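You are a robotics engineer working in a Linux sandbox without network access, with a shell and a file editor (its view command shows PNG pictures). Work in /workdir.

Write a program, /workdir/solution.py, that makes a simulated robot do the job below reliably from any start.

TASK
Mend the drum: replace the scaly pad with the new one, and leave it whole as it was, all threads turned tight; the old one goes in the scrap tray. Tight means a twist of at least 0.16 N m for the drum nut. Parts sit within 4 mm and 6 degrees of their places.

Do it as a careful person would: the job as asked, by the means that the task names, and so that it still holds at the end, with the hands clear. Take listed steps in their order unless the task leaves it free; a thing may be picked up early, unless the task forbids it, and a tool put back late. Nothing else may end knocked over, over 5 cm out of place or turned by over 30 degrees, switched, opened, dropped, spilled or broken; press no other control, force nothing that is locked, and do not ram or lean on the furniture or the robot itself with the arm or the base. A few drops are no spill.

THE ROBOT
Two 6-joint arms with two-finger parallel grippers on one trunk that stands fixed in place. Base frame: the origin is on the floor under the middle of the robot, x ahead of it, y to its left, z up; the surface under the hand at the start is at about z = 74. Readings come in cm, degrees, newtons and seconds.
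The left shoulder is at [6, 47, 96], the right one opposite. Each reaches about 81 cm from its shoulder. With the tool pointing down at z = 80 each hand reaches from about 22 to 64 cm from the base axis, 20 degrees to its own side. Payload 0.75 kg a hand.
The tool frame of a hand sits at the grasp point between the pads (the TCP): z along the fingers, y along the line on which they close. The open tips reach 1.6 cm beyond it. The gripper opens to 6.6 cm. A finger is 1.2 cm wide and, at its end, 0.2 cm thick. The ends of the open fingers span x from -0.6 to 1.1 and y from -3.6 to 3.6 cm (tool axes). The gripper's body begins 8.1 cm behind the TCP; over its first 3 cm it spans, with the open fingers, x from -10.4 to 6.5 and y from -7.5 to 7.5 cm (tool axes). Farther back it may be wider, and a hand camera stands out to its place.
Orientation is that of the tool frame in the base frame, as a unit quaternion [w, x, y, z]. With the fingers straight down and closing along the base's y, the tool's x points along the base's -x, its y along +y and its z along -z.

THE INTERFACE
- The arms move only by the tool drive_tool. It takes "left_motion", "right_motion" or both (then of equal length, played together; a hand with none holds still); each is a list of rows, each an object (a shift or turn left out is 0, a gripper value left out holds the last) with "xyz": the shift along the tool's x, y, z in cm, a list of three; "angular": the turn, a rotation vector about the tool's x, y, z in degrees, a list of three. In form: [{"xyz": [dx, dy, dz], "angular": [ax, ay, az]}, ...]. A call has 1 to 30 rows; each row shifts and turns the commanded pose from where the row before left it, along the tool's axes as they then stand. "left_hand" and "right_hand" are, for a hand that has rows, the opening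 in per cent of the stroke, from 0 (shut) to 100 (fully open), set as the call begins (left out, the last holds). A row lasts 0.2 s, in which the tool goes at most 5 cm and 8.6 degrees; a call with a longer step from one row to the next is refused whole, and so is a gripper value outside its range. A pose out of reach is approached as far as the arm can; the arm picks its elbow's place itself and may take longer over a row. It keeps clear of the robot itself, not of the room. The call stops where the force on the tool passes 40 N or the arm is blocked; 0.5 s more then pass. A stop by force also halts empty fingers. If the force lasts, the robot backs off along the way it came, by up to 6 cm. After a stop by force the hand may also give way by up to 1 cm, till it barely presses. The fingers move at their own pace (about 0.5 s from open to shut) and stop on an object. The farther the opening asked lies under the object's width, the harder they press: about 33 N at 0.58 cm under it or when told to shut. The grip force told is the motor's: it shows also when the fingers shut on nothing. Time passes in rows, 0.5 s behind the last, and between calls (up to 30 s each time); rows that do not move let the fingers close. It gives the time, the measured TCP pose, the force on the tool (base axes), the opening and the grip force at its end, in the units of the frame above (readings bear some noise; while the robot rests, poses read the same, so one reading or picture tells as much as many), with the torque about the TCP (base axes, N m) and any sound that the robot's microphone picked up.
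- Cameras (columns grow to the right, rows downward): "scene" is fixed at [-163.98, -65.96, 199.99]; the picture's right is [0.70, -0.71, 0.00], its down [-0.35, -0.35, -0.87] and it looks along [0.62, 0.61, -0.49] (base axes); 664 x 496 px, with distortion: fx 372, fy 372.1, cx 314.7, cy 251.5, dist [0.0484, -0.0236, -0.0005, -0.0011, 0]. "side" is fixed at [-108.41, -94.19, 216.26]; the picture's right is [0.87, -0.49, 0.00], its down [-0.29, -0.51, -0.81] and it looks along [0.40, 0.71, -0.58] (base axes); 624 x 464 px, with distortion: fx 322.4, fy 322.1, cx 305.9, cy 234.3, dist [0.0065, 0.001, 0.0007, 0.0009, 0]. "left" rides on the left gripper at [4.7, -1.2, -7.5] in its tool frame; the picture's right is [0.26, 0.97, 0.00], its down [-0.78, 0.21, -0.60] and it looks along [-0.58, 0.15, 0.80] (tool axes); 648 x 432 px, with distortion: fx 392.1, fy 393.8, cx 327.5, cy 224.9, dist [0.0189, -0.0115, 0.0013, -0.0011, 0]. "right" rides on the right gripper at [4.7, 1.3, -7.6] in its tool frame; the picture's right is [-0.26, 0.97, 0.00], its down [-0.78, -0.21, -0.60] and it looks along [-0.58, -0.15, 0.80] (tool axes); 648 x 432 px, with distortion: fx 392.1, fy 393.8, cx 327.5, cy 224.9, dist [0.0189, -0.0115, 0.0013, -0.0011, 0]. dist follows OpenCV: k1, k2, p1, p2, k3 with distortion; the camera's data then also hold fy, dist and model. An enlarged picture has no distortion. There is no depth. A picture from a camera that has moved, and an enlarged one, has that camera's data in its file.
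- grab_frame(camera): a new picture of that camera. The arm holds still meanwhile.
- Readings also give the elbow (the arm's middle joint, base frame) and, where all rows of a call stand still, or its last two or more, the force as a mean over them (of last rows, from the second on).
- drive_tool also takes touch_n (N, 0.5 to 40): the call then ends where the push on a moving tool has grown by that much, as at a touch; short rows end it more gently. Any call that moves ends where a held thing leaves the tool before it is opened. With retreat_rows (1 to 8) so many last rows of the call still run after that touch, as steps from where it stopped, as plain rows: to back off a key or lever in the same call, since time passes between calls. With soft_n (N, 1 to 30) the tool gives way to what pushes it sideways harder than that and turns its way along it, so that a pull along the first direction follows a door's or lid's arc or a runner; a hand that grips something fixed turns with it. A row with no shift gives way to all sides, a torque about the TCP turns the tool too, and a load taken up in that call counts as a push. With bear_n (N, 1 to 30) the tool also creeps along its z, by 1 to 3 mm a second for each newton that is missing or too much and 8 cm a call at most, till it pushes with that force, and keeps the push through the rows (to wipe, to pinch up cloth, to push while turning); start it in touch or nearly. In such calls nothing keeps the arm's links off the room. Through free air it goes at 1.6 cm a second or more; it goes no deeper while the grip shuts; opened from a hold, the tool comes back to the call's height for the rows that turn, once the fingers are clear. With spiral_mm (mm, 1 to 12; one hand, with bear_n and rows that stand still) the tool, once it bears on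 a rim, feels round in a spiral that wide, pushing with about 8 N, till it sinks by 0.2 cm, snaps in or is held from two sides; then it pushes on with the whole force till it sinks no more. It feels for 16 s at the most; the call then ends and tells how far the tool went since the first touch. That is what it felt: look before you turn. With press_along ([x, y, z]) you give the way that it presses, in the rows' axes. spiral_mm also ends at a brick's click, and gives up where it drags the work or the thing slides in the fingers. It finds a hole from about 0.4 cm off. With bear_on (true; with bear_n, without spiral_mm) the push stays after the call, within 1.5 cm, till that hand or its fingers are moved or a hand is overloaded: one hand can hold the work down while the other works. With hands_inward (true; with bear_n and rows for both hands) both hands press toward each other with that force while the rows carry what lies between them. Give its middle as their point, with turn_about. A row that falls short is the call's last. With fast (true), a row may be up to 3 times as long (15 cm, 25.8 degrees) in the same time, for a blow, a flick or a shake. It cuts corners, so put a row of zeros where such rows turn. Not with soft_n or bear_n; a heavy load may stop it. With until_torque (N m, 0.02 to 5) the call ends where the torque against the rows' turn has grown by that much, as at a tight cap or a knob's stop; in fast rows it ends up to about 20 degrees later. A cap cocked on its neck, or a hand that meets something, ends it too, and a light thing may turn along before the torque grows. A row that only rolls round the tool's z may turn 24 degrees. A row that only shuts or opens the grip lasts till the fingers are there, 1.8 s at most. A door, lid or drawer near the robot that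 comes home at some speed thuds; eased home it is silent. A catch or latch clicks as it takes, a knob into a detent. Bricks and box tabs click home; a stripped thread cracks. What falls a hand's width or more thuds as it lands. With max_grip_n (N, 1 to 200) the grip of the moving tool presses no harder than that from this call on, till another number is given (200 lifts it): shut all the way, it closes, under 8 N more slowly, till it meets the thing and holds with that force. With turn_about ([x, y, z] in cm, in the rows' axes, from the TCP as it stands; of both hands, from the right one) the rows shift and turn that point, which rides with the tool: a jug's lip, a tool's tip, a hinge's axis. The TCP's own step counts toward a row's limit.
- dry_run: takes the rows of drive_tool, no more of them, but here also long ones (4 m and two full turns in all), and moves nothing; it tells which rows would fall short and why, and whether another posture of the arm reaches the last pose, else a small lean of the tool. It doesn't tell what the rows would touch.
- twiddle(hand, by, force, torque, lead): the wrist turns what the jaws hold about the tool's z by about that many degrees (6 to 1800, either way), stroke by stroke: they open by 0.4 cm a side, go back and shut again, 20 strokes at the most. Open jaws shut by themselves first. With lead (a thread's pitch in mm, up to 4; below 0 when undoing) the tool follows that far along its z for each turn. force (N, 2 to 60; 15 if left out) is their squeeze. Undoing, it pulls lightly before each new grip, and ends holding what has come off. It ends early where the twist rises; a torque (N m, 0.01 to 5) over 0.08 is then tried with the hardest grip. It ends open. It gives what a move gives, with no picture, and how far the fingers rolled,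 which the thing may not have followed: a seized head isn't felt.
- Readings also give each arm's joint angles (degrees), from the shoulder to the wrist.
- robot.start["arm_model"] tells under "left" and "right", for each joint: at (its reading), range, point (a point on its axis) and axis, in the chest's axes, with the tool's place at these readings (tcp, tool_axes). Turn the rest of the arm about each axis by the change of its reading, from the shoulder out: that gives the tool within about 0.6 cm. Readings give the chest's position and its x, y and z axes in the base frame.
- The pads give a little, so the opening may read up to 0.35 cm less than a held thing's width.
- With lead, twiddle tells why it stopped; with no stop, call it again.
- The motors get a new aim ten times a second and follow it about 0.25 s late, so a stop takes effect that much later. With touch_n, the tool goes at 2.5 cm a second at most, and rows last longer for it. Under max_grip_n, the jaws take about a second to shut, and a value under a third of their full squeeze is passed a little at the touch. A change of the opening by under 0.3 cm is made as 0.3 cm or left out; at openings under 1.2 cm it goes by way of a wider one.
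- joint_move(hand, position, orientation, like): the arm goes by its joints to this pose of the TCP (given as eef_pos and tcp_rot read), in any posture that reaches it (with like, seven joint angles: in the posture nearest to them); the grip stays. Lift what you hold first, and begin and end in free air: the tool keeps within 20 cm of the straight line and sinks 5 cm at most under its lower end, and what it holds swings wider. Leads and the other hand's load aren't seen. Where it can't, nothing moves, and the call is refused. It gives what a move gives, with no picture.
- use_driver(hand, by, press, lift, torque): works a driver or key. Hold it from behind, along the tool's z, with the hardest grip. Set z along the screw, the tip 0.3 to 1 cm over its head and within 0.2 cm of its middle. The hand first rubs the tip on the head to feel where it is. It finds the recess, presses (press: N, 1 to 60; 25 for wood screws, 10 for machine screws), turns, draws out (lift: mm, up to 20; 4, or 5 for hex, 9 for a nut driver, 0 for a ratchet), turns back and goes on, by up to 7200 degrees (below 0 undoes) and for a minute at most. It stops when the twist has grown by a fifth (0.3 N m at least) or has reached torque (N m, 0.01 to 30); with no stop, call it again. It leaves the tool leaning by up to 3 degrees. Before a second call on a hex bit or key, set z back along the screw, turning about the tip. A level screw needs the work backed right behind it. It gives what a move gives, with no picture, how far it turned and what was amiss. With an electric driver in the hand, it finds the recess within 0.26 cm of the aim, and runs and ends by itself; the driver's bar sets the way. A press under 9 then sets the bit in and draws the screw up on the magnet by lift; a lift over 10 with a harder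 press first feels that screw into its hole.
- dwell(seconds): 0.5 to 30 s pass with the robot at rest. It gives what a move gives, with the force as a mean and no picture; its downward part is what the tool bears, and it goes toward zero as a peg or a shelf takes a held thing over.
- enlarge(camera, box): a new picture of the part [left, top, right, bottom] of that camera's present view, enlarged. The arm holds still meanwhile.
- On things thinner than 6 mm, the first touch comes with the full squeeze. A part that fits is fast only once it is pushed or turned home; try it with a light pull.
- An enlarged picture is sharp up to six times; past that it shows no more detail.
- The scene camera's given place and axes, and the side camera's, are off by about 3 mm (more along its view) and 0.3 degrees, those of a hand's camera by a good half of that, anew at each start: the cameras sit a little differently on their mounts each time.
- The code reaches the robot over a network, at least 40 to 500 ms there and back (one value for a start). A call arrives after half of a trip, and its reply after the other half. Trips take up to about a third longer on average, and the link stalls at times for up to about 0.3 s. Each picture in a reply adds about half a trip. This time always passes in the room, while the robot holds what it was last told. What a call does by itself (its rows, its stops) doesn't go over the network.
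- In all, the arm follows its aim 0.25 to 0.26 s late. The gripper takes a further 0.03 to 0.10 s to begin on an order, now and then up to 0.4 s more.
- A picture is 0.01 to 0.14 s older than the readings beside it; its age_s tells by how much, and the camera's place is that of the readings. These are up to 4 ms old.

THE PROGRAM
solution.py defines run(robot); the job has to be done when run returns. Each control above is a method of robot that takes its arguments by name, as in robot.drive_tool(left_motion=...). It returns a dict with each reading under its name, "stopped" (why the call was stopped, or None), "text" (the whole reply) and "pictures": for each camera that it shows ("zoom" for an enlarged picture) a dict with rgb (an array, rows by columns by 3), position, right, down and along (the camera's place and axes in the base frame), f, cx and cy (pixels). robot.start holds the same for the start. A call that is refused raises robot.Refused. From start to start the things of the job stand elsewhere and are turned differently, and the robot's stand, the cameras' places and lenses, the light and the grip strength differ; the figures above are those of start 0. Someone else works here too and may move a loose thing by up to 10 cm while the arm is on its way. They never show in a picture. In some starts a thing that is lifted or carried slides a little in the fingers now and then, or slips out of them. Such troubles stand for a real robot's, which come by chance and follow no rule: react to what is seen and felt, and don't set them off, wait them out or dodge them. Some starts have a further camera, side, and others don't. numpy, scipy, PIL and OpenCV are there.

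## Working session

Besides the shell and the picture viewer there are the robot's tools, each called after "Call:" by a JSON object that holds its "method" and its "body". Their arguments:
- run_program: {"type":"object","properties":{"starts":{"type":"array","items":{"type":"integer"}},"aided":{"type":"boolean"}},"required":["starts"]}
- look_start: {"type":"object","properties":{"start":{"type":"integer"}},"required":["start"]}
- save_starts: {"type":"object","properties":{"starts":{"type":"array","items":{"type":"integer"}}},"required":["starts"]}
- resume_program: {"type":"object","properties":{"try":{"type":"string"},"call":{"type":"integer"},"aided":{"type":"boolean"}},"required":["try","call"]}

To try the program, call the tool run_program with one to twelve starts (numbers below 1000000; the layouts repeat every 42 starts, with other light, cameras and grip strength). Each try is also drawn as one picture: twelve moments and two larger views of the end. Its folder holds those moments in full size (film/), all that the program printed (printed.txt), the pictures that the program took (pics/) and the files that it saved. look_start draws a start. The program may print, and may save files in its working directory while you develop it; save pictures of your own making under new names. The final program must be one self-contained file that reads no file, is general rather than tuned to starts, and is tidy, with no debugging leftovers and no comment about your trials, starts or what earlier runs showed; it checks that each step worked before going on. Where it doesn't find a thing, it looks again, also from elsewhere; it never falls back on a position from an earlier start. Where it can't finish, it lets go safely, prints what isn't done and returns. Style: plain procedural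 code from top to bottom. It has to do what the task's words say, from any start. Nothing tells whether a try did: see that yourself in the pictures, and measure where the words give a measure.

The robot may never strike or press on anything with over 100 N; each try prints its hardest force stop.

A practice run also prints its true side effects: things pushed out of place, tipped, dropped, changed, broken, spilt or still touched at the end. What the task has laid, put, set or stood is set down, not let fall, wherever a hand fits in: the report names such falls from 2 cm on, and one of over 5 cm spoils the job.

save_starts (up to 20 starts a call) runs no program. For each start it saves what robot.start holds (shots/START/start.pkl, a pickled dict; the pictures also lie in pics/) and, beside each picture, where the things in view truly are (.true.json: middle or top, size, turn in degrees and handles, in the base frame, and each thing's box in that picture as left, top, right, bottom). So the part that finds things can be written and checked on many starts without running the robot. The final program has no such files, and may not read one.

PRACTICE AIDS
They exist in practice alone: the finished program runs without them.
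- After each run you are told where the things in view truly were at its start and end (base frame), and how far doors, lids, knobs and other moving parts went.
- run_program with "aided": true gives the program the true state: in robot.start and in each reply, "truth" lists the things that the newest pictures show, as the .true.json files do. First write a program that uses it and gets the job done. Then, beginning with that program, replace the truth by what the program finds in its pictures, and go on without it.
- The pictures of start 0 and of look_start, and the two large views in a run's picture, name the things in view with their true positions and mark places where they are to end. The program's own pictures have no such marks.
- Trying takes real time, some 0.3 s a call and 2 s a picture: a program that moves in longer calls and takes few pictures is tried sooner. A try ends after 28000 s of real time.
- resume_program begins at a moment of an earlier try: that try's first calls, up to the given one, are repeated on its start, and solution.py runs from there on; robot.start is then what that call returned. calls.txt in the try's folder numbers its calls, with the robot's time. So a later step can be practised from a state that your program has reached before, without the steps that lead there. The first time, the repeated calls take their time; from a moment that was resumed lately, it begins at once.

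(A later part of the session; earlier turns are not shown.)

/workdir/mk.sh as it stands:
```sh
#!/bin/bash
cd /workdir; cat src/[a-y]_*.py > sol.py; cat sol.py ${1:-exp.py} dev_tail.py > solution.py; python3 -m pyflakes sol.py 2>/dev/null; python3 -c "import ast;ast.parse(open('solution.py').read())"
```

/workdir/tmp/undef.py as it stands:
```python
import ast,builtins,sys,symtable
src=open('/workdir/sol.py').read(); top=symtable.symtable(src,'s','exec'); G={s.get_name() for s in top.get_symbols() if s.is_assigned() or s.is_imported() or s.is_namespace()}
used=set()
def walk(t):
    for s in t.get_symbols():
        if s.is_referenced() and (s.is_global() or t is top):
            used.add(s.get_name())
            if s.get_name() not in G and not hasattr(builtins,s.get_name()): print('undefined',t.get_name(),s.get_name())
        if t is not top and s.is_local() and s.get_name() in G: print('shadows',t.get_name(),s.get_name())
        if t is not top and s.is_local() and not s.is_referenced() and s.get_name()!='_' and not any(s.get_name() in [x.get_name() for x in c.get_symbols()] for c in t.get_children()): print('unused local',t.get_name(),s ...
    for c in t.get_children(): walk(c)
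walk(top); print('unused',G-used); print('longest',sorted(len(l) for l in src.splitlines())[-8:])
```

```bash
cd /workdir && ./mk.sh && wc -l sol.py solution.py src/* && python3 tmp/undef.py | grep undefined; cat mkinj.sh mkinj2.sh
```

```text
  1888 sol.py
  1959 solution.py
   113 src/a_head.py
   277 src/b_arm.py
   331 src/c_eye.py
    74 src/d_calib.py
    75 src/e_survey.py
   243 src/f_parts.py
   212 src/g_fallen.py
   163 src/h_fasten.py
   257 src/i_pads.py
   143 src/j_job.py
  5735 total
#!/bin/bash
cd /workdir; (head -1 exp.py; echo "SEED, DROPS = $1, $2"; cat inj3.py) > exp3.py; ./mk.sh exp3.py
#!/bin/bash
cd /workdir; (head -1 exp.py; echo "SEED, COUNT, CHOICE = $1, $2, '$3'.split()"; cat inj2.py) > exp2.py; ./mk.sh exp2.py
```

```bash
cd /workdir && cat src/a_head.py src/b_arm.py src/c_eye.py
```

```text
"""Mend the drum: take off bush, nut, collar and wheel, change the pad, and build it up again.

Lengths are in cm, angles in degrees. The arms read their joints some degrees wrong, so each
arm is first calibrated on the drum's wheel, and every part is measured by a hand camera right
before it is gripped or put in place.
"""
from types import SimpleNamespace

import cv2
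import numpy as np
from scipy.ndimage import gaussian_filter1d
from scipy.optimize import least_squares
from scipy.spatial.transform import Rotation

UP = np.array([0., 0., 1.])
UPRIGHT = np.eye(3)
UPTURNED = np.diag([1., -1., -1.])
TABLE = 74.0
BOARD = TABLE + 1.2
CAGE_TOP = TABLE + 13.2
PIN_TOP = TABLE + 21.6
CARRY = TABLE + 28
PAD_CARRY = PIN_TOP + 4.5
STAND = (17.5, TABLE + 15.5)
STROKE = 6.6
PITCH = 10
PINCH = np.array([.25, 0, 1.2])
TOUCH = 2.2
THREAD = .125
NUT_RUN = .8
TIGHT = .17

# Parts as stacks of cylinders (radius, from, to), measured from their foot. "rings" are further edges
# (x, y, radius, height), "face" is the round face to search for (radius, height), "tint" is ln(red/green),
# ln(blue/green), and "likeness" is how well a thing must match to be taken for the part. "seat" is the
# foot's height on the drum. The fingers hold a part at the height "pinch", where it reads "width". Its hole
# narrows at the height "mouth", and finds the axle from "catch" off. A pad on the cage bears "squeeze" (N).
HOLES = [(2.6 * np.cos(a), 2.6 * np.sin(a), .79, 1.2) for a in np.radians(np.arange(0, 360, 60))]
WHEEL = SimpleNamespace(
    name='end wheel', solids=[(6.8, .8, 1.2), (1.2, 1.2, 2.8)],
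    rings=HOLES + [(0, 0, 1.2, 2.8), (0, 0, 3.7, 0), (0, 0, 3.97, 0)] + [(x, y, radius, .8) for x, y, radius, _ in HOLES],
    face=(6.8, 1.2), bore=3.5, tint=(-.14, .08),
    seat=TABLE + 14.6, width=2.25, pinch=2.1, mouth=.8, catch=.3)
COLLAR = SimpleNamespace(
    name='thrust collar', solids=[(1.1, 0, 1.)], rings=[(0, 0, radius, z) for z in (1., 0) for radius in (1.1, .55)],
    face=(1.1, 1.), bore=.5, tint=(.85, -.36), likeness=.6,
    seat=TABLE + 17.4, width=2.05, pinch=.75, mouth=0, catch=.25)
NUT = SimpleNamespace(
    name='drum nut', solids=[(.8, 0, .3), (1.47, .3, 1.4)],
    rings=[(0, 0, 1.47, 1.4), (0, 0, .43, 1.4), (0, 0, 1.47, .3), (0, 0, .8, 0), (0, 0, .43, 0)],
    face=(1.47, 1.4), bore=.45, tint=(.25, -.87), likeness=.4,
    seat=TABLE + 18.4, width=2.78, pinch=.85, mouth=0, catch=.17)
BUSH = SimpleNamespace(
    name='axle bush', solids=[(.85, 0, 1.73)], rings=[(0, 0, .85, 1.73), (0, 0, .85, 0)],
    face=(.85, 1.73), bore=0, tint=(.03, -.08), likeness=.69,
    seat=TABLE + 20.05, width=1.6, pinch=1., mouth=0, catch=.14)
PAD = SimpleNamespace(
    name='new pad', solids=[(6.2, .2, 11.8)], rings=[(0, 0, 6.2, 11.8), (0, 0, 4.27, 11.8)],
    face=(6.2, 11.8), bore=4.4, tint=(-.42, .18),
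    seat=TABLE + 3.4, width=1.9, squeeze=4)
OLD_PAD = SimpleNamespace(**dict(vars(PAD), name='scaly pad', tint=(.1, -.28), squeeze=10))
ORDER = [WHEEL, COLLAR, NUT, BUSH]
TRAY_TINT = (.97, -.13)
TABLE_TINT = (-.07, -.02)

# Half the sizes of the scrap tray and of the kit's board, and the board's middle as seen from the axle.
TRAY_HALF, BOARD_HALF, BOARD_MIDDLE = (9, 9.5), (16, 38), (-4.5, 0)

# How far a part may be from where it is expected: three shifts and three turns, as fit() takes them.
UNKNOWN = (3, 3, 2, 5, 5, 10)
ON_TABLE = (1, 1, .3, 1, 1, 10)
ON_DRUM = (1, 1, .5, 2, 2, 10)
IN_HAND = (.3, .08, .2, .15, .15, 10)
ON_AXLE = (.05, .08, .3, .3, .3, 10)
FALLEN = (1, 1, .6, 3, 3, 10)
COCKED = (4, 4, 4, 20, 20, 10)

# The order in which places round about an aim are tried.
ROUND_ABOUT = np.array([(x, y, 0) for x, y in (
    (0, 0), (1, 0), (-1, 0), (0, 1), (0, -1), (0, 0), (2, 0), (-2, 0), (1.4, 1.2), (-1.4, -1.2),
    (1.4, -1.2), (-1.4, 1.2), (0, 2), (0, -2), (3, 0), (-3, 0))])

# Shares of a fitted outline that must lie on edges.
FAIR, GOOD = .55, .8

# The camera's place and the edges of the open fingers (outer edge, tip, inner edge) on the right hand.
MOUNT = np.array([4.7, 1.25, -7.55])
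FINGERS = np.array([[[1.081, -4.433, 0], [.885, -3.267, 1.551], [-.138, -3.267, 1.551], [-1.381, -3.741, -1]],
                    [[1.137, 4.249, 0], [.919, 3.289, 1.552], [-.127, 3.278, 1.551], [-1.478, 3.692, -1]]])

# Points on the outside of a hand, in its tool frame: on its rail, camera, motor and wrist, and on a shut finger.
BODY = np.array([(x, side * y, z) for side in (-1, 1) for x, y, z in (
    (2, 7.5, -8), (-2, 7.5, -8), (6.5, 3, -7), (-6, 4, -9.5), (-10.4, 4, -9.5), (-10.4, 0, -9.5), (4, 3, -14), (0, 4, -14))])
FINGER = ((-.2, .2, 1.55), (.9, .2, 1.55), (-.8, .7, .3), (1.1, .7, .3), (-1.4, 1.2, -1), (1.2, 1.2, -1), (-2.7, 2.3, -3.5),
          (1.5, 2.3, -3.5))

# How far each joint trails its command, held back by friction.
SLACK = np.array([.3, .7, .5, .15, .05, .3])
JOINTS = [0, 1, 3, 4, 5, 6]

link = SimpleNamespace(robot=None, now=None, heard='')


class Trouble(Exception):
    """A step did not work."""


class OutOfReach(Trouble):
    """The arm fell short of a pose without meeting anything."""


class Astray(Trouble):
    """A part is out of sight, or lies where it can't be gripped."""


# ---------------------------------------------------------------- kinematics

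def turn(vector):
    return cv2.Rodrigues(np.radians(np.asarray(vector, float)))[0]


def turn_vector(matrix):
    return Rotation.from_matrix(matrix).as_rotvec(degrees=True)


def heading(angle):
    return np.array([np.cos(np.radians(angle)), np.sin(np.radians(angle)), 0])


def at_height(point, z):
    return np.array([point[0], point[1], z], float)


def new_arm(name, start):
    model = start['arm_model'][name]
    chest = np.array(start['chest position'], float)
    axes = np.array(model['axis'], float)[JOINTS]
    points = np.array(model['point'], float)[JOINTS] + chest
    return SimpleNamespace(
        name=name, side=1 if name == 'left' else -1, at=np.array(model['at'], float)[JOINTS],
        limits=np.array(model['range'], float)[JOINTS], axes=axes / np.linalg.norm(axes, axis=1)[:, None],
        points=points, shoulder=points[1], tcp=np.array(model['tcp']) + chest,
        frame=Rotation.from_matrix(np.array(model['tool_axes']).T).as_matrix(),
        offset=np.zeros(6), lag=np.zeros(6), sightings=[], drum=None, holds=None)


def forward(arm, q):
    """Tool position, tool axes and Jacobian (per degree) at the joint angles q."""
    rot, shift, axes, points = np.eye(3), np.zeros(3), [], []
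    for axis, point, angle in zip(arm.axes, arm.points, q - arm.at):
        axes.append(rot @ axis)
        points.append(rot @ point + shift)
        step = turn(axis * angle)
        shift = shift + rot @ (point - step @ point)
        rot = rot @ step
    p = rot @ arm.tcp + shift
    return p, rot @ arm.frame, np.vstack([np.radians(np.cross(axes, p - np.array(points)).T), np.array(axes).T])


def read_pose(arm):
    w, x, y, z = link.now[arm.name + '_tcp_rot']
    return np.array(link.now[arm.name + '_eef_pos'], float), Rotation.from_quat([x, y, z, w]).as_matrix()


def joints(arm):
    """The joint readings, refined by the more finely given tool position."""
    q = np.array(link.now[arm.name + '_joint angles'], float)[JOINTS]
    p, rot = read_pose(arm)
    p0, rot0, jacobian = forward(arm, q)
    weight = np.array([100, 100, 100, 24, 24, 24.])
    miss = np.r_[p - p0, turn_vector(rot @ rot0.T)]
    return q + np.linalg.lstsq(np.vstack([jacobian * weight[:, None], 28 * np.eye(6)]),
                               np.r_[miss * weight, np.zeros(6)], rcond=None)[0]


def pose(arm):
    """Where the tool truly is, as far as the calibration tells."""
    return forward(arm, joints(arm) + arm.offset)[:2]


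def held_foot(arm):
    p, rot = pose(arm)
    return p + rot @ arm.holds.p


def inverse(arm, p, rot, q):
    """Joint readings, near q, at which the tool truly has the given pose."""
    for _ in range(60):
        p0, rot0, jacobian = forward(arm, q + arm.offset)
        miss = np.r_[p - p0, turn_vector(rot @ rot0.T)]
        if np.abs(miss).max() < 1e-3:
            break
        step = np.linalg.solve(jacobian.T @ jacobian + 1e-5 * np.eye(6), jacobian.T @ miss)
        q = np.clip(q + step * min(1, 15 / np.abs(step).max()), arm.limits[:, 0] + 3, arm.limits[:, 1] - 3)
    return q


def bearing(arm, point):
    return np.degrees(np.arctan2(point[1] - arm.shoulder[1], point[0] - arm.shoulder[0]))


def pointing(yaw, pitch):
    """Tool axes for fingers that point down, raised by pitch toward the direction yaw."""
    return turn([0, 0, yaw]) @ turn([0, -pitch, 0]) @ np.diag([-1., 1., -1.])


def stretch(arm, p, rot):
    """Distance from the shoulder to the wrist."""
    return np.linalg.norm(p - 20 * rot[:, 2] - arm.shoulder)


# ---------------------------------------------------------------- motion

def drive(arm, rows, opening=None, **options):
    """Play the rows. False if the arm was stopped or fell short."""
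    if opening is not None:
        options[arm.name + '_hand'] = float(np.clip(100 * opening / STROKE, 0, 100))
    for first in range(0, len(rows), 30):
        try:
            link.now = link.robot.drive_tool(**{arm.name + '_motion': rows[first:first + 30]}, **options)
        except link.robot.Refused as refusal:
            raise Trouble('a move was refused: %s' % refusal)
        text, stopped = link.now['text'], link.now['stopped']
        link.heard += ''.join(line for line in text.splitlines() if line.startswith('heard'))
        if stopped:
            arm.lag = np.zeros(6)
        if arm.holds and link.now[arm.name + '_opening'] < arm.holds.least:
            part = arm.holds.part
            part.place, part.axes, part.fallen, arm.holds = held_foot(arm), UPRIGHT, True, None
            raise Trouble('the %s slipped out of the fingers' % part.name)
        if arm.holds and 'left the tool' in (stopped or ''):
            raise Trouble('the %s came loose in the fingers' % arm.holds.part.name)
        if stopped or 'out of reach' in text:
            return False
    return True


def rows_between(arm, q0, q1, step):
    """Rows that lead on a straight line from the pose at q0 to the pose at q1."""
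    (p0, rot, _), (p1, rot1, _) = forward(arm, q0), forward(arm, q1)
    twist = turn_vector(rot.T @ rot1)
    count = int(max(1, np.ceil(np.linalg.norm(p1 - p0) / step), np.ceil(np.linalg.norm(twist) / min(8.4, 5 * step))))
    rows = []
    for _ in range(count):
        rows.append({'xyz': (rot.T @ (p1 - p0) / count).tolist(), 'angular': (twist / count).tolist()})
        rot = rot @ turn(twist / count)
    return rows


def path(arm, q, p, rot, step):
    """Joint readings along the straight way from the pose at q to the given pose."""
    p0, rot0, _ = forward(arm, q + arm.offset)
    twist = turn_vector(rot @ rot0.T)
    count = int(max(1, np.ceil(np.linalg.norm(p - p0) / step), np.ceil(np.linalg.norm(twist) / 7)))
    way = [q]
    for share in np.arange(1, count + 1) / count:
        way.append(inverse(arm, p0 + share * (p - p0), turn(share * twist) @ rot0, way[-1]))
    return way[1:]


def can_go(arm, poses):
    """Whether the arm gets through these poses within its joints' ranges and with its wrist bent."""
    if not all(24 < stretch(arm, p, rot) < 57.5 for p, rot in poses):
        return False
    q = joints(arm)
    for p, rot in poses:
        way = np.array(path(arm, q, p, rot, 3.))
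        if (way < arm.limits[:, 0] + 6).any() or (way > arm.limits[:, 1] - 6).any() or way[:, 4].min() < 8:
            return False
        q = way[-1]
    return True


def travel(arm, p, rot, step=3., **options):
    """One straight move, with the joints' lag allowed for; it ends within some millimetres."""
    q, rows = joints(arm), []
    for after in path(arm, q, p, rot, step):
        lag = np.clip(arm.lag + 6 * (after - q), -SLACK, SLACK)
        rows += rows_between(arm, q + arm.lag, after + lag, 1.6 * step)
        q, arm.lag = after, lag
    return drive(arm, rows, **options)


def nudge(arm, change, first=np.zeros(6), **options):
    """Change the joints' commands a little, the part "first" ahead of the rest, and keep track of their lag."""
    q = joints(arm)
    rows = rows_between(arm, q, q + first, 1.6) if np.abs(first).max() > .25 else []
    rows += rows_between(arm, q + first * bool(rows), q + change, .6)
    done = drive(arm, rows + [{}], **options)
    moved = joints(arm) - q
    if done:
        arm.lag = np.where(np.abs(moved) > .15, SLACK * np.sign(moved), np.clip(arm.lag + change - moved, -SLACK, SLACK))
    return done, moved


def settle(arm, p, rot, across=.05, along=.12, tries=14, **options):
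    """Bring the tool to a nearby pose, moving as few joints as will do. False if it didn't get there."""
    weight = np.array([50, 50, 20, 1.7, 1.7, 1.7])
    for attempt in range(tries + 1):
        p0, rot0, jacobian = forward(arm, joints(arm) + arm.offset)
        miss = np.r_[p - p0, turn_vector(rot @ rot0.T)]
        if np.hypot(*miss[:2]) < across and abs(miss[2]) < along and np.linalg.norm(miss[3:]) < 1.3:
            return True
        if attempt == tries:
            break
        best = np.inf
        for choice in np.ndindex(2, 2, 2, 2):
            used = np.flatnonzero(choice[:3] + (1, 1) + choice[3:])
            system = np.vstack([jacobian[:, used] * weight[:, None], .3 * np.eye(len(used))])
            wish = np.r_[miss * weight, np.zeros(len(used))]
            x = np.linalg.lstsq(system, wish, rcond=None)[0]
            cost = ((system @ x - wish) ** 2).sum() + .7 * len(used)
            if cost < best:
                best, need = cost, np.zeros(6)
                need[used] = x
        take_up = np.where(need != 0, .9 * SLACK * np.sign(need) - arm.lag, -.3 * arm.lag)
        done, moved = nudge(arm, .9 * need + take_up, take_up, **options)
        if not done:
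            break
        stuck = (np.abs(need) > .1) & (np.abs(moved) < .1)
        arm.lag -= stuck * np.sign(need) * SLACK * .25
    return False


def grip(arm, opening, force=200):
    drive(arm, [{}] * 3, opening, max_grip_n=force)
    return link.now[arm.name + '_opening']


def load(arm):
    """The torque (N m) with which the shoulder's lifting joint is pushed up."""
    column = forward(arm, joints(arm))[2][:, 1]
    wrench = np.r_[np.degrees(link.now[arm.name + '_ft_force']) / 100, link.now[arm.name + '_wrist_torque']]
    return column @ wrench * np.sign(column[2])


def heave(arm, angle):
    """Raise (or lower) the arm by its lifting joint alone, which keeps the tool from straying sideways."""
    change = np.zeros(6)
    change[1] = angle * np.sign(forward(arm, joints(arm))[2][2, 1])
    return nudge(arm, change)[0]


def dive(arm, depth, limit=TOUCH):
    """Sink in small steps. True if the tool got that deep, False if it met something before."""
    bottom = pose(arm)[0][2] - depth
    for _ in range(30):
        if not heave(arm, -.3) or load(arm) > limit:
            break
        if pose(arm)[0][2] < bottom:
            return True
    return False


< truncated lines 355-437 >
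...er[1]), finger[2] + 2.6 * (finger[3] - finger[2])]
        cover(view, p + np.vstack([finger, ends]) @ rot.T, 4)
    return view


def look(arm):
    return view_of(arm, link.robot.grab_frame(camera=arm.name)['pictures'][arm.name])


def blurred(view):
    """The view at a third of its size, for things that are too near to match their model to the pixel."""
    small = SimpleNamespace(**vars(view))
    small.image = cv2.resize(view.image, None, fx=1 / 3, fy=1 / 3, interpolation=cv2.INTER_AREA)
    small.covered = np.uint8(cv2.resize(255 * view.covered, small.image.shape[1::-1], interpolation=cv2.INTER_AREA) > 0)
    small.focal, small.centre = view.focal / 3, (view.centre - 1) / 3
    return small


def zoom(arm, view, point, radius):
    """An enlarged view of what lies within radius of a point."""
    half = radius * view.focal[0] / np.linalg.norm(point - view.eye) * np.array([1.5, 1])
    middle = np.clip(project(view, point), half, view.image.shape[1::-1] - half)
    box = np.r_[middle - half, middle + half].astype(int).tolist()
    return view_of(arm, link.robot.enlarge(camera=arm.name, box=box)['pictures']['zoom'])


def sample(image, pixels, mode=cv2.INTER_LINEAR):
    pixels = pixels.astype(np.float32)
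    return cv2.remap(image, pixels[..., 0], pixels[..., 1], mode, borderMode=cv2.BORDER_REPLICATE)


def find_edges(view, points, tangents, window):
    """Look for an edge across each model point. Gives how far off it is (pixels), how clear it is,
    and how that distance changes as the point moves."""
    pixels = project(view, points)
    along = project(view, points + .01 * tangents) - pixels
    along /= np.linalg.norm(along, axis=1)[:, None] + 1e-12
    normal = along[:, ::-1] * [1, -1]
    rate = np.stack([((project(view, points + .01 * e) - pixels) * normal).sum(1) * 100 for e in np.eye(3)], 1)
    steps = np.arange(-window - 2, window + 2.01, .5)
    lines = pixels[:, None] + steps[None, :, None] * normal[:, None]
    profile = sum(sample(view.image, lines + shift * along[:, None]) for shift in (-1.5, 0, 1.5)) / 3
    slope = 2 * np.linalg.norm(gaussian_filter1d(profile, 1.6, axis=1, order=1), axis=2)
    peak = np.zeros(slope.shape, bool)
    peak[:, 3:-3] = (slope[:, 3:-3] >= slope[:, 2:-4]) & (slope[:, 3:-3] > slope[:, 4:-2])
    peak &= sample(view.covered, lines, cv2.INTER_NEAREST) == 0
    score = peak * np.minimum(slope, 12 * view.grain + .2 * slope) * np.exp(-.5 * (steps / (.7 * window)) ** 2)
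    row, best = np.arange(len(points)), np.clip(score.argmax(1), 1, len(steps) - 2)
    before, top, after = slope[row, best - 1], slope[row, best], slope[row, best + 1]
    distance = steps[best] + .25 * np.clip((before - after) / np.minimum(before - 2 * top + after, -1e-6), -1, 1)
    return distance, peak[row, best] * top / view.grain, rate


def robust_step(rates, distances, weights, scale, stiffness, pull):
    """Least-squares step in which outliers count for little; stiffness draws it toward pull."""
    x = np.zeros(rates.shape[1])
    for spread in (2 * scale, 1.5 * scale, scale, scale, scale, scale):
        w = weights / (1 + ((rates @ x - distances) / spread) ** 2) / max(scale, 1) ** 2
        x = np.linalg.solve(rates.T @ (w[:, None] * rates) + stiffness, rates.T @ (w * distances) + stiffness @ pull)
    return x


def calibrate_camera(arm, picture):
    """Find the camera's place on the hand from the edges of the open fingers. False if they aren't found."""
    arm.eye_axes = read_pose(arm)[1].T @ camera_axes(picture)
    mount = MOUNT * [1, -arm.side, 1]
    view = new_view(picture, mount, arm.eye_axes)
    points, tangents = [], []
    for finger in finger_edges(arm):
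        for a, b, count, end in zip(finger[:-1], finger[1:], (12, 6, 12), (.12, .2, .12)):
            points += [a + t * (b - a) for t in np.linspace(end, 1 - end, count)]
            tangents += [b - a] * count
    best = -1
    for seed in np.vstack([np.zeros(3), .35 * np.eye(3), -.35 * np.eye(3)]):
        view.eye = mount + seed
        for window in (20, 16, 10, 5, 3):
            distance, clear, rate = find_edges(view, np.array(points), np.array(tangents), window)
            view.eye = view.eye + robust_step(-rate, distance, 1. * (clear > 3), window / 5, 2 * np.eye(3), mount - view.eye)
        support = np.mean((np.abs(distance) < 1) & (clear > 3))
        if support > best:
            best, arm.eye = support, view.eye
        if best > .9:
            break
    return best > .65


def find_fingers(arm):
    """Calibrate the hand's camera, against further backgrounds if the fingers don't stand out."""
    p, rot = pose(arm)
    for swing in (20, -20, 40, -40, 0):
        if calibrate_camera(arm, link.robot.grab_frame(camera=arm.name)['pictures'][arm.name]):
            return
        reach(arm, p, turn(swing * UP) @ rot, opening=STROKE)
    raise Trouble('the fingers of the %s hand are not seen' % arm.name)


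# ---------------------------------------------------------------- finding round parts

def circle(x, y, radius, z, count):
    angles = np.linspace(0, 2 * np.pi, count, endpoint=False)
    outward = np.stack([np.cos(angles), np.sin(angles), np.zeros(count)], 1)
    return radius * outward + [x, y, z], outward


def rims(part):
    return np.vstack([circle(0, 0, radius, z, 24)[0] for radius, low, high in part.solids for z in (low, high)])


def hidden(points, eye, solids):
    """Which of the points lie behind or inside one of the cylinders."""
    ray = eye - points
    a, b = (ray[:, :2] ** 2).sum(1), (points[:, :2] * ray[:, :2]).sum(1)
    result = np.zeros(len(points), bool)
    for radius, low, high in solids:
        square = b * b - a * ((points[:, :2] ** 2).sum(1) - (radius - .03) ** 2)
        root = np.sqrt(np.maximum(square, 0))
        t0, t1 = (low + .02 - points[:, 2]) / ray[:, 2], (high - .02 - points[:, 2]) / ray[:, 2]
        enter = np.maximum(np.maximum((-b - root) / a, np.minimum(t0, t1)), 0)
        leave = np.minimum(np.minimum((-b + root) / a, np.maximum(t0, t1)), 1)
        result |= (square > 0) & (enter < leave)
    return result


def outline(shape, eye, focal):
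    """Points and tangents along the edges of a shape that can be seen from eye."""
    per_cm = .18 * focal / np.linalg.norm(eye - [0, 0, shape.solids[0][2]])
    points, tangents = [], []
    arcs = [(ring, 0) for ring in shape.rings]
    for radius, low, high in shape.solids:
        if (0, 0, radius, high) not in shape.rings:
            arcs.append(((0, 0, radius, high), -1 if eye[2] > high else 1))
        if (0, 0, radius, low) not in shape.rings:
            arcs.append(((0, 0, radius, low), 1 if eye[2] > low else -1))
        count = int((high - low) * per_cm * np.hypot(*eye[:2]) / np.linalg.norm(eye - [0, 0, high]))
        if count > 1 and np.hypot(*eye[:2]) > 1.3 * radius:
            for side in (-1, 1):
                angle = np.degrees(np.arctan2(eye[1], eye[0]) + side * np.arccos(radius / np.hypot(*eye[:2])))
                points.append(radius * heading(angle) + np.linspace(low, high, count + 2)[1:-1, None] * UP)
                tangents.append(np.tile(UP, (count, 1)))
    for ring, half in arcs:
        rim, outward = circle(*ring, int(np.clip(2 * np.pi * ring[2] * per_cm, 12, 130)))
        keep = half * ((eye - rim) * outward).sum(1) >= 0
        points.append(rim[keep])
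        tangents.append(np.cross(UP, outward[keep]))
    points, tangents = np.vstack(points), np.vstack(tangents)
    keep = ~hidden(points, eye, shape.solids + getattr(shape, 'screens', []))
    return points[keep], tangents[keep]


def measure(view, shape, p, rot, window):
    points, tangents = outline(shape, np.linalg.solve(rot, view.eye - p), view.focal[0])
    points, tangents = points @ rot.T, tangents @ rot.T
    keep = sample(view.covered, project(view, p + points)[None], cv2.INTER_NEAREST)[0] == 0
    if not keep.any():
        return np.zeros(0), np.zeros(0), np.zeros((0, 6)), len(keep)
    distance, clear, rate = find_edges(view, p + points[keep], tangents[keep], window)
    return distance, clear, np.hstack([rate, np.radians(np.cross(points[keep], rate))]), len(keep)


def fit(views, shape, p, rot=UPRIGHT, play=ON_TABLE, windows=(8, 5, 3, 2)):
    """Draw a shape onto the edges in the views. play tells how far it may be off along, and turned
    about, the camera's level direction of sight, its side and the vertical. The result holds the
    shape's foot and axes, the share of its outline that is in view, and the share of that on edges."""
    side = np.cross(UP, views[0].rot[:, 1])
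    frame = np.kron(np.eye(2), turn([0, 0, np.degrees(np.arctan2(side[1], side[0]))]))
    stiffness = frame @ np.diag(.6 / np.array(play) ** 2) @ frame.T
    total = np.zeros(6)
    for window in tuple(windows) + (None,):
        distance, clear, rate, count = zip(*[measure(view, shape, p, rot, window or 4) for view in views])
        distance, clear, rate = np.concatenate(distance), np.concatenate(clear), np.vstack(rate)
        if window:
            x = robust_step(rate, distance, np.clip((clear - 2) / 3, 0, 1), window / 4, stiffness, -total)
            p, rot, total = p + x[:3], turn(x[3:]) @ rot, total + x
    on_edge = (np.abs(distance) < 1) & (clear > 3)
    return SimpleNamespace(p=p, rot=rot, seen=len(distance) / sum(count), support=on_edge.sum() / max(len(distance), 20),
                           merit=2 * on_edge.sum() - len(distance))


def best_of(fits):
    return max(fits, key=lambda found: found.merit)


def fit_wheel(view, shape, foot, play, windows):
    """Fit the wheel by its rim, turn it till its holes match those in the picture, then fit the whole shape."""
    level = play if play is UNKNOWN else play[:3] + (.05, .05, 10)
    rim = fit([view], SimpleNamespace(solids=shape.solids[:1], rings=[]), foot, UPRIGHT, level, windows)
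    holes = SimpleNamespace(solids=shape.solids[:1], rings=HOLES, screens=shape.solids + getattr(shape, 'screens', []))
    scores = []
    for angle in range(0, 60, 3):
        distance, clear = measure(view, holes, rim.p, rim.rot @ turn([0, 0, angle]), 4)[:2]
        scores.append((np.clip(clear - 2, 0, 6) * np.exp(-distance ** 2 / 8)).sum())
    found = fit([view], holes, rim.p, rim.rot @ turn([0, 0, 3 * np.argmax(scores)]), level, (6, 4))
    return fit([view], shape, found.p, found.rot, play, (4, 3, 2, 2))


def plan(view, centre, half, cell):
    """The picture as a map of the level plane through centre: places, colours and what isn't covered."""
    steps = np.arange(-half, half + cell / 2, cell)
    places = centre + np.stack(np.meshgrid(steps, steps, [0], indexing='xy'), -1)[:, :, 0]
    pixels = project(view, places)
    blur = .4 * cell * view.focal[0] / np.linalg.norm(centre - view.eye)
    return (places, sample(cv2.GaussianBlur(view.image, (0, 0), max(blur, .5)), pixels),
            sample(view.covered, pixels, cv2.INTER_NEAREST) == 0)


def tint(colours):
    return 2 * np.log((colours[..., [0, 2]] + 4) / (colours[..., 1:2] + 4))


def spot(view, part, foot, radius):
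    """The likeliest places of a part's foot within radius of foot, by its round face and its colour."""
    size, height = part.face
    cell = size / 10
    places, colours, free = plan(view, foot + height * UP, radius + 1.4 * size, cell)
    gx, gy = cv2.Sobel(colours, cv2.CV_32F, 1, 0) / 8, cv2.Sobel(colours, cv2.CV_32F, 0, 1) / 8
    inner = cv2.erode(free.astype(np.float32), np.ones((3, 3)))
    weight = inner / ((gx * gx + gy * gy).sum(2) + (4 * view.grain) ** 2)
    x, y = np.meshgrid(np.arange(-13., 14), np.arange(-13., 14))
    ring = np.exp(-.5 * (np.hypot(x, y) - 10) ** 2) / (x * x + y * y + 1e-9)

    def gather(image, kernel):
        return cv2.filter2D(image.astype(np.float32), -1, kernel, borderType=cv2.BORDER_CONSTANT)

    whole = ring * (x * x + y * y)
    edge = gather((gx * gx - gy * gy).sum(2) * weight, ring * (x * x - y * y))
    edge += gather(2 * (gx * gy).sum(2) * weight, ring * 2 * x * y)
    edge /= .7 * gather(inner, whole) + .3 * whole.sum()
    disc = 1. * (np.hypot(x, y) < 9.3) * (np.hypot(x, y) >= 10 * part.bore / size)
    alike = np.exp(-.5 * ((tint(colours) - part.tint) ** 2).sum(2) / .22 ** 2)
    score = edge * gather(alike * free, disc) / (.7 * gather(free, disc) + .3 * disc.sum())
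    score *= np.linalg.norm(places[..., :2] - foot[:2], axis=2) <= radius
    peaks = (score == cv2.dilate(score, np.ones((7, 7)))) & (score > max(.03, .5 * score.max()))
    return (places[peaks] - height * UP)[np.argsort(-score[peaks])[:3]]


def locate(view, part, foot, radius, play=ON_TABLE, shape=None):
    """Find an upright part whose foot is within radius of the given place, or give None."""
    shape = shape or part
    pixels = part.face[0] * view.focal[0] / np.linalg.norm(foot + part.face[1] * UP - view.eye)
    windows = [w for w in (20, 14, 9, 6, 4) if w < max(pixels / 6, 5)]
    best = None
    for rise in (0, -.6, .6):
        for place in spot(view, part, foot + rise * max(play[2], .6) * UP, radius):
            if part is WHEEL:
                found = fit_wheel(view, shape, place, play, windows)
            else:
                found = fit([view], shape, place, UPRIGHT, play, windows + [3, 2])
            if found.seen > .3 and found.support > (best.support if best else FAIR):
                best = found
        if best and best.support > GOOD:
            break
    return best


def refit(view, shape, p, rot, play, shifts):
    """Fit a shape where it is expected, and if that is poor, also from each of the shifted places."""
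    best = fit([view], shape, p, rot, play, (6, 4, 3, 2))
    if best.support < GOOD:
        for shift in shifts:
            found = fit([view], shape, p + shift, rot, play, (5, 3, 2))
            if found.seen > .3 and found.support > best.support + .02:
                best = found
    return best if best.support > FAIR else None


def has_colour(view, part, foot):
    """Whether the picture shows a part's colour where that part would be if it stood at foot."""
    size, height = part.face
    face = foot + circle(0, 0, .6 * size + .4 * part.bore, height / 2, 24)[0]
    return np.mean(np.linalg.norm(tint(sample(view.image, project(view, face)[None])) - part.tint, axis=2) < .42) > .7


def stack(seated, loose):
    """The wheel, the axle and the seated parts as one shape. Loose parts only hide what lies behind them."""
    shape = SimpleNamespace(solids=list(WHEEL.solids), rings=list(WHEEL.rings), screens=[])
    for part in seated:
        rise = part.seat - WHEEL.seat
        shape.solids += [(radius, low + rise, high + rise) for radius, low, high in part.solids]
        shape.rings += [(x, y, radius, z + rise) for x, y, radius, z in part.rings[:1]]
    for part in loose:
        rise = part.seat - WHEEL.seat
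        shape.screens.append((part.face[0] + .2, rise, rise + part.face[1] + (NUT_RUN if part is NUT else .2)))
    if BUSH not in seated:
        shape.solids.append((.3, PIN_TOP - 1.6 - WHEEL.seat, PIN_TOP - .1 - WHEEL.seat))
    return shape
```

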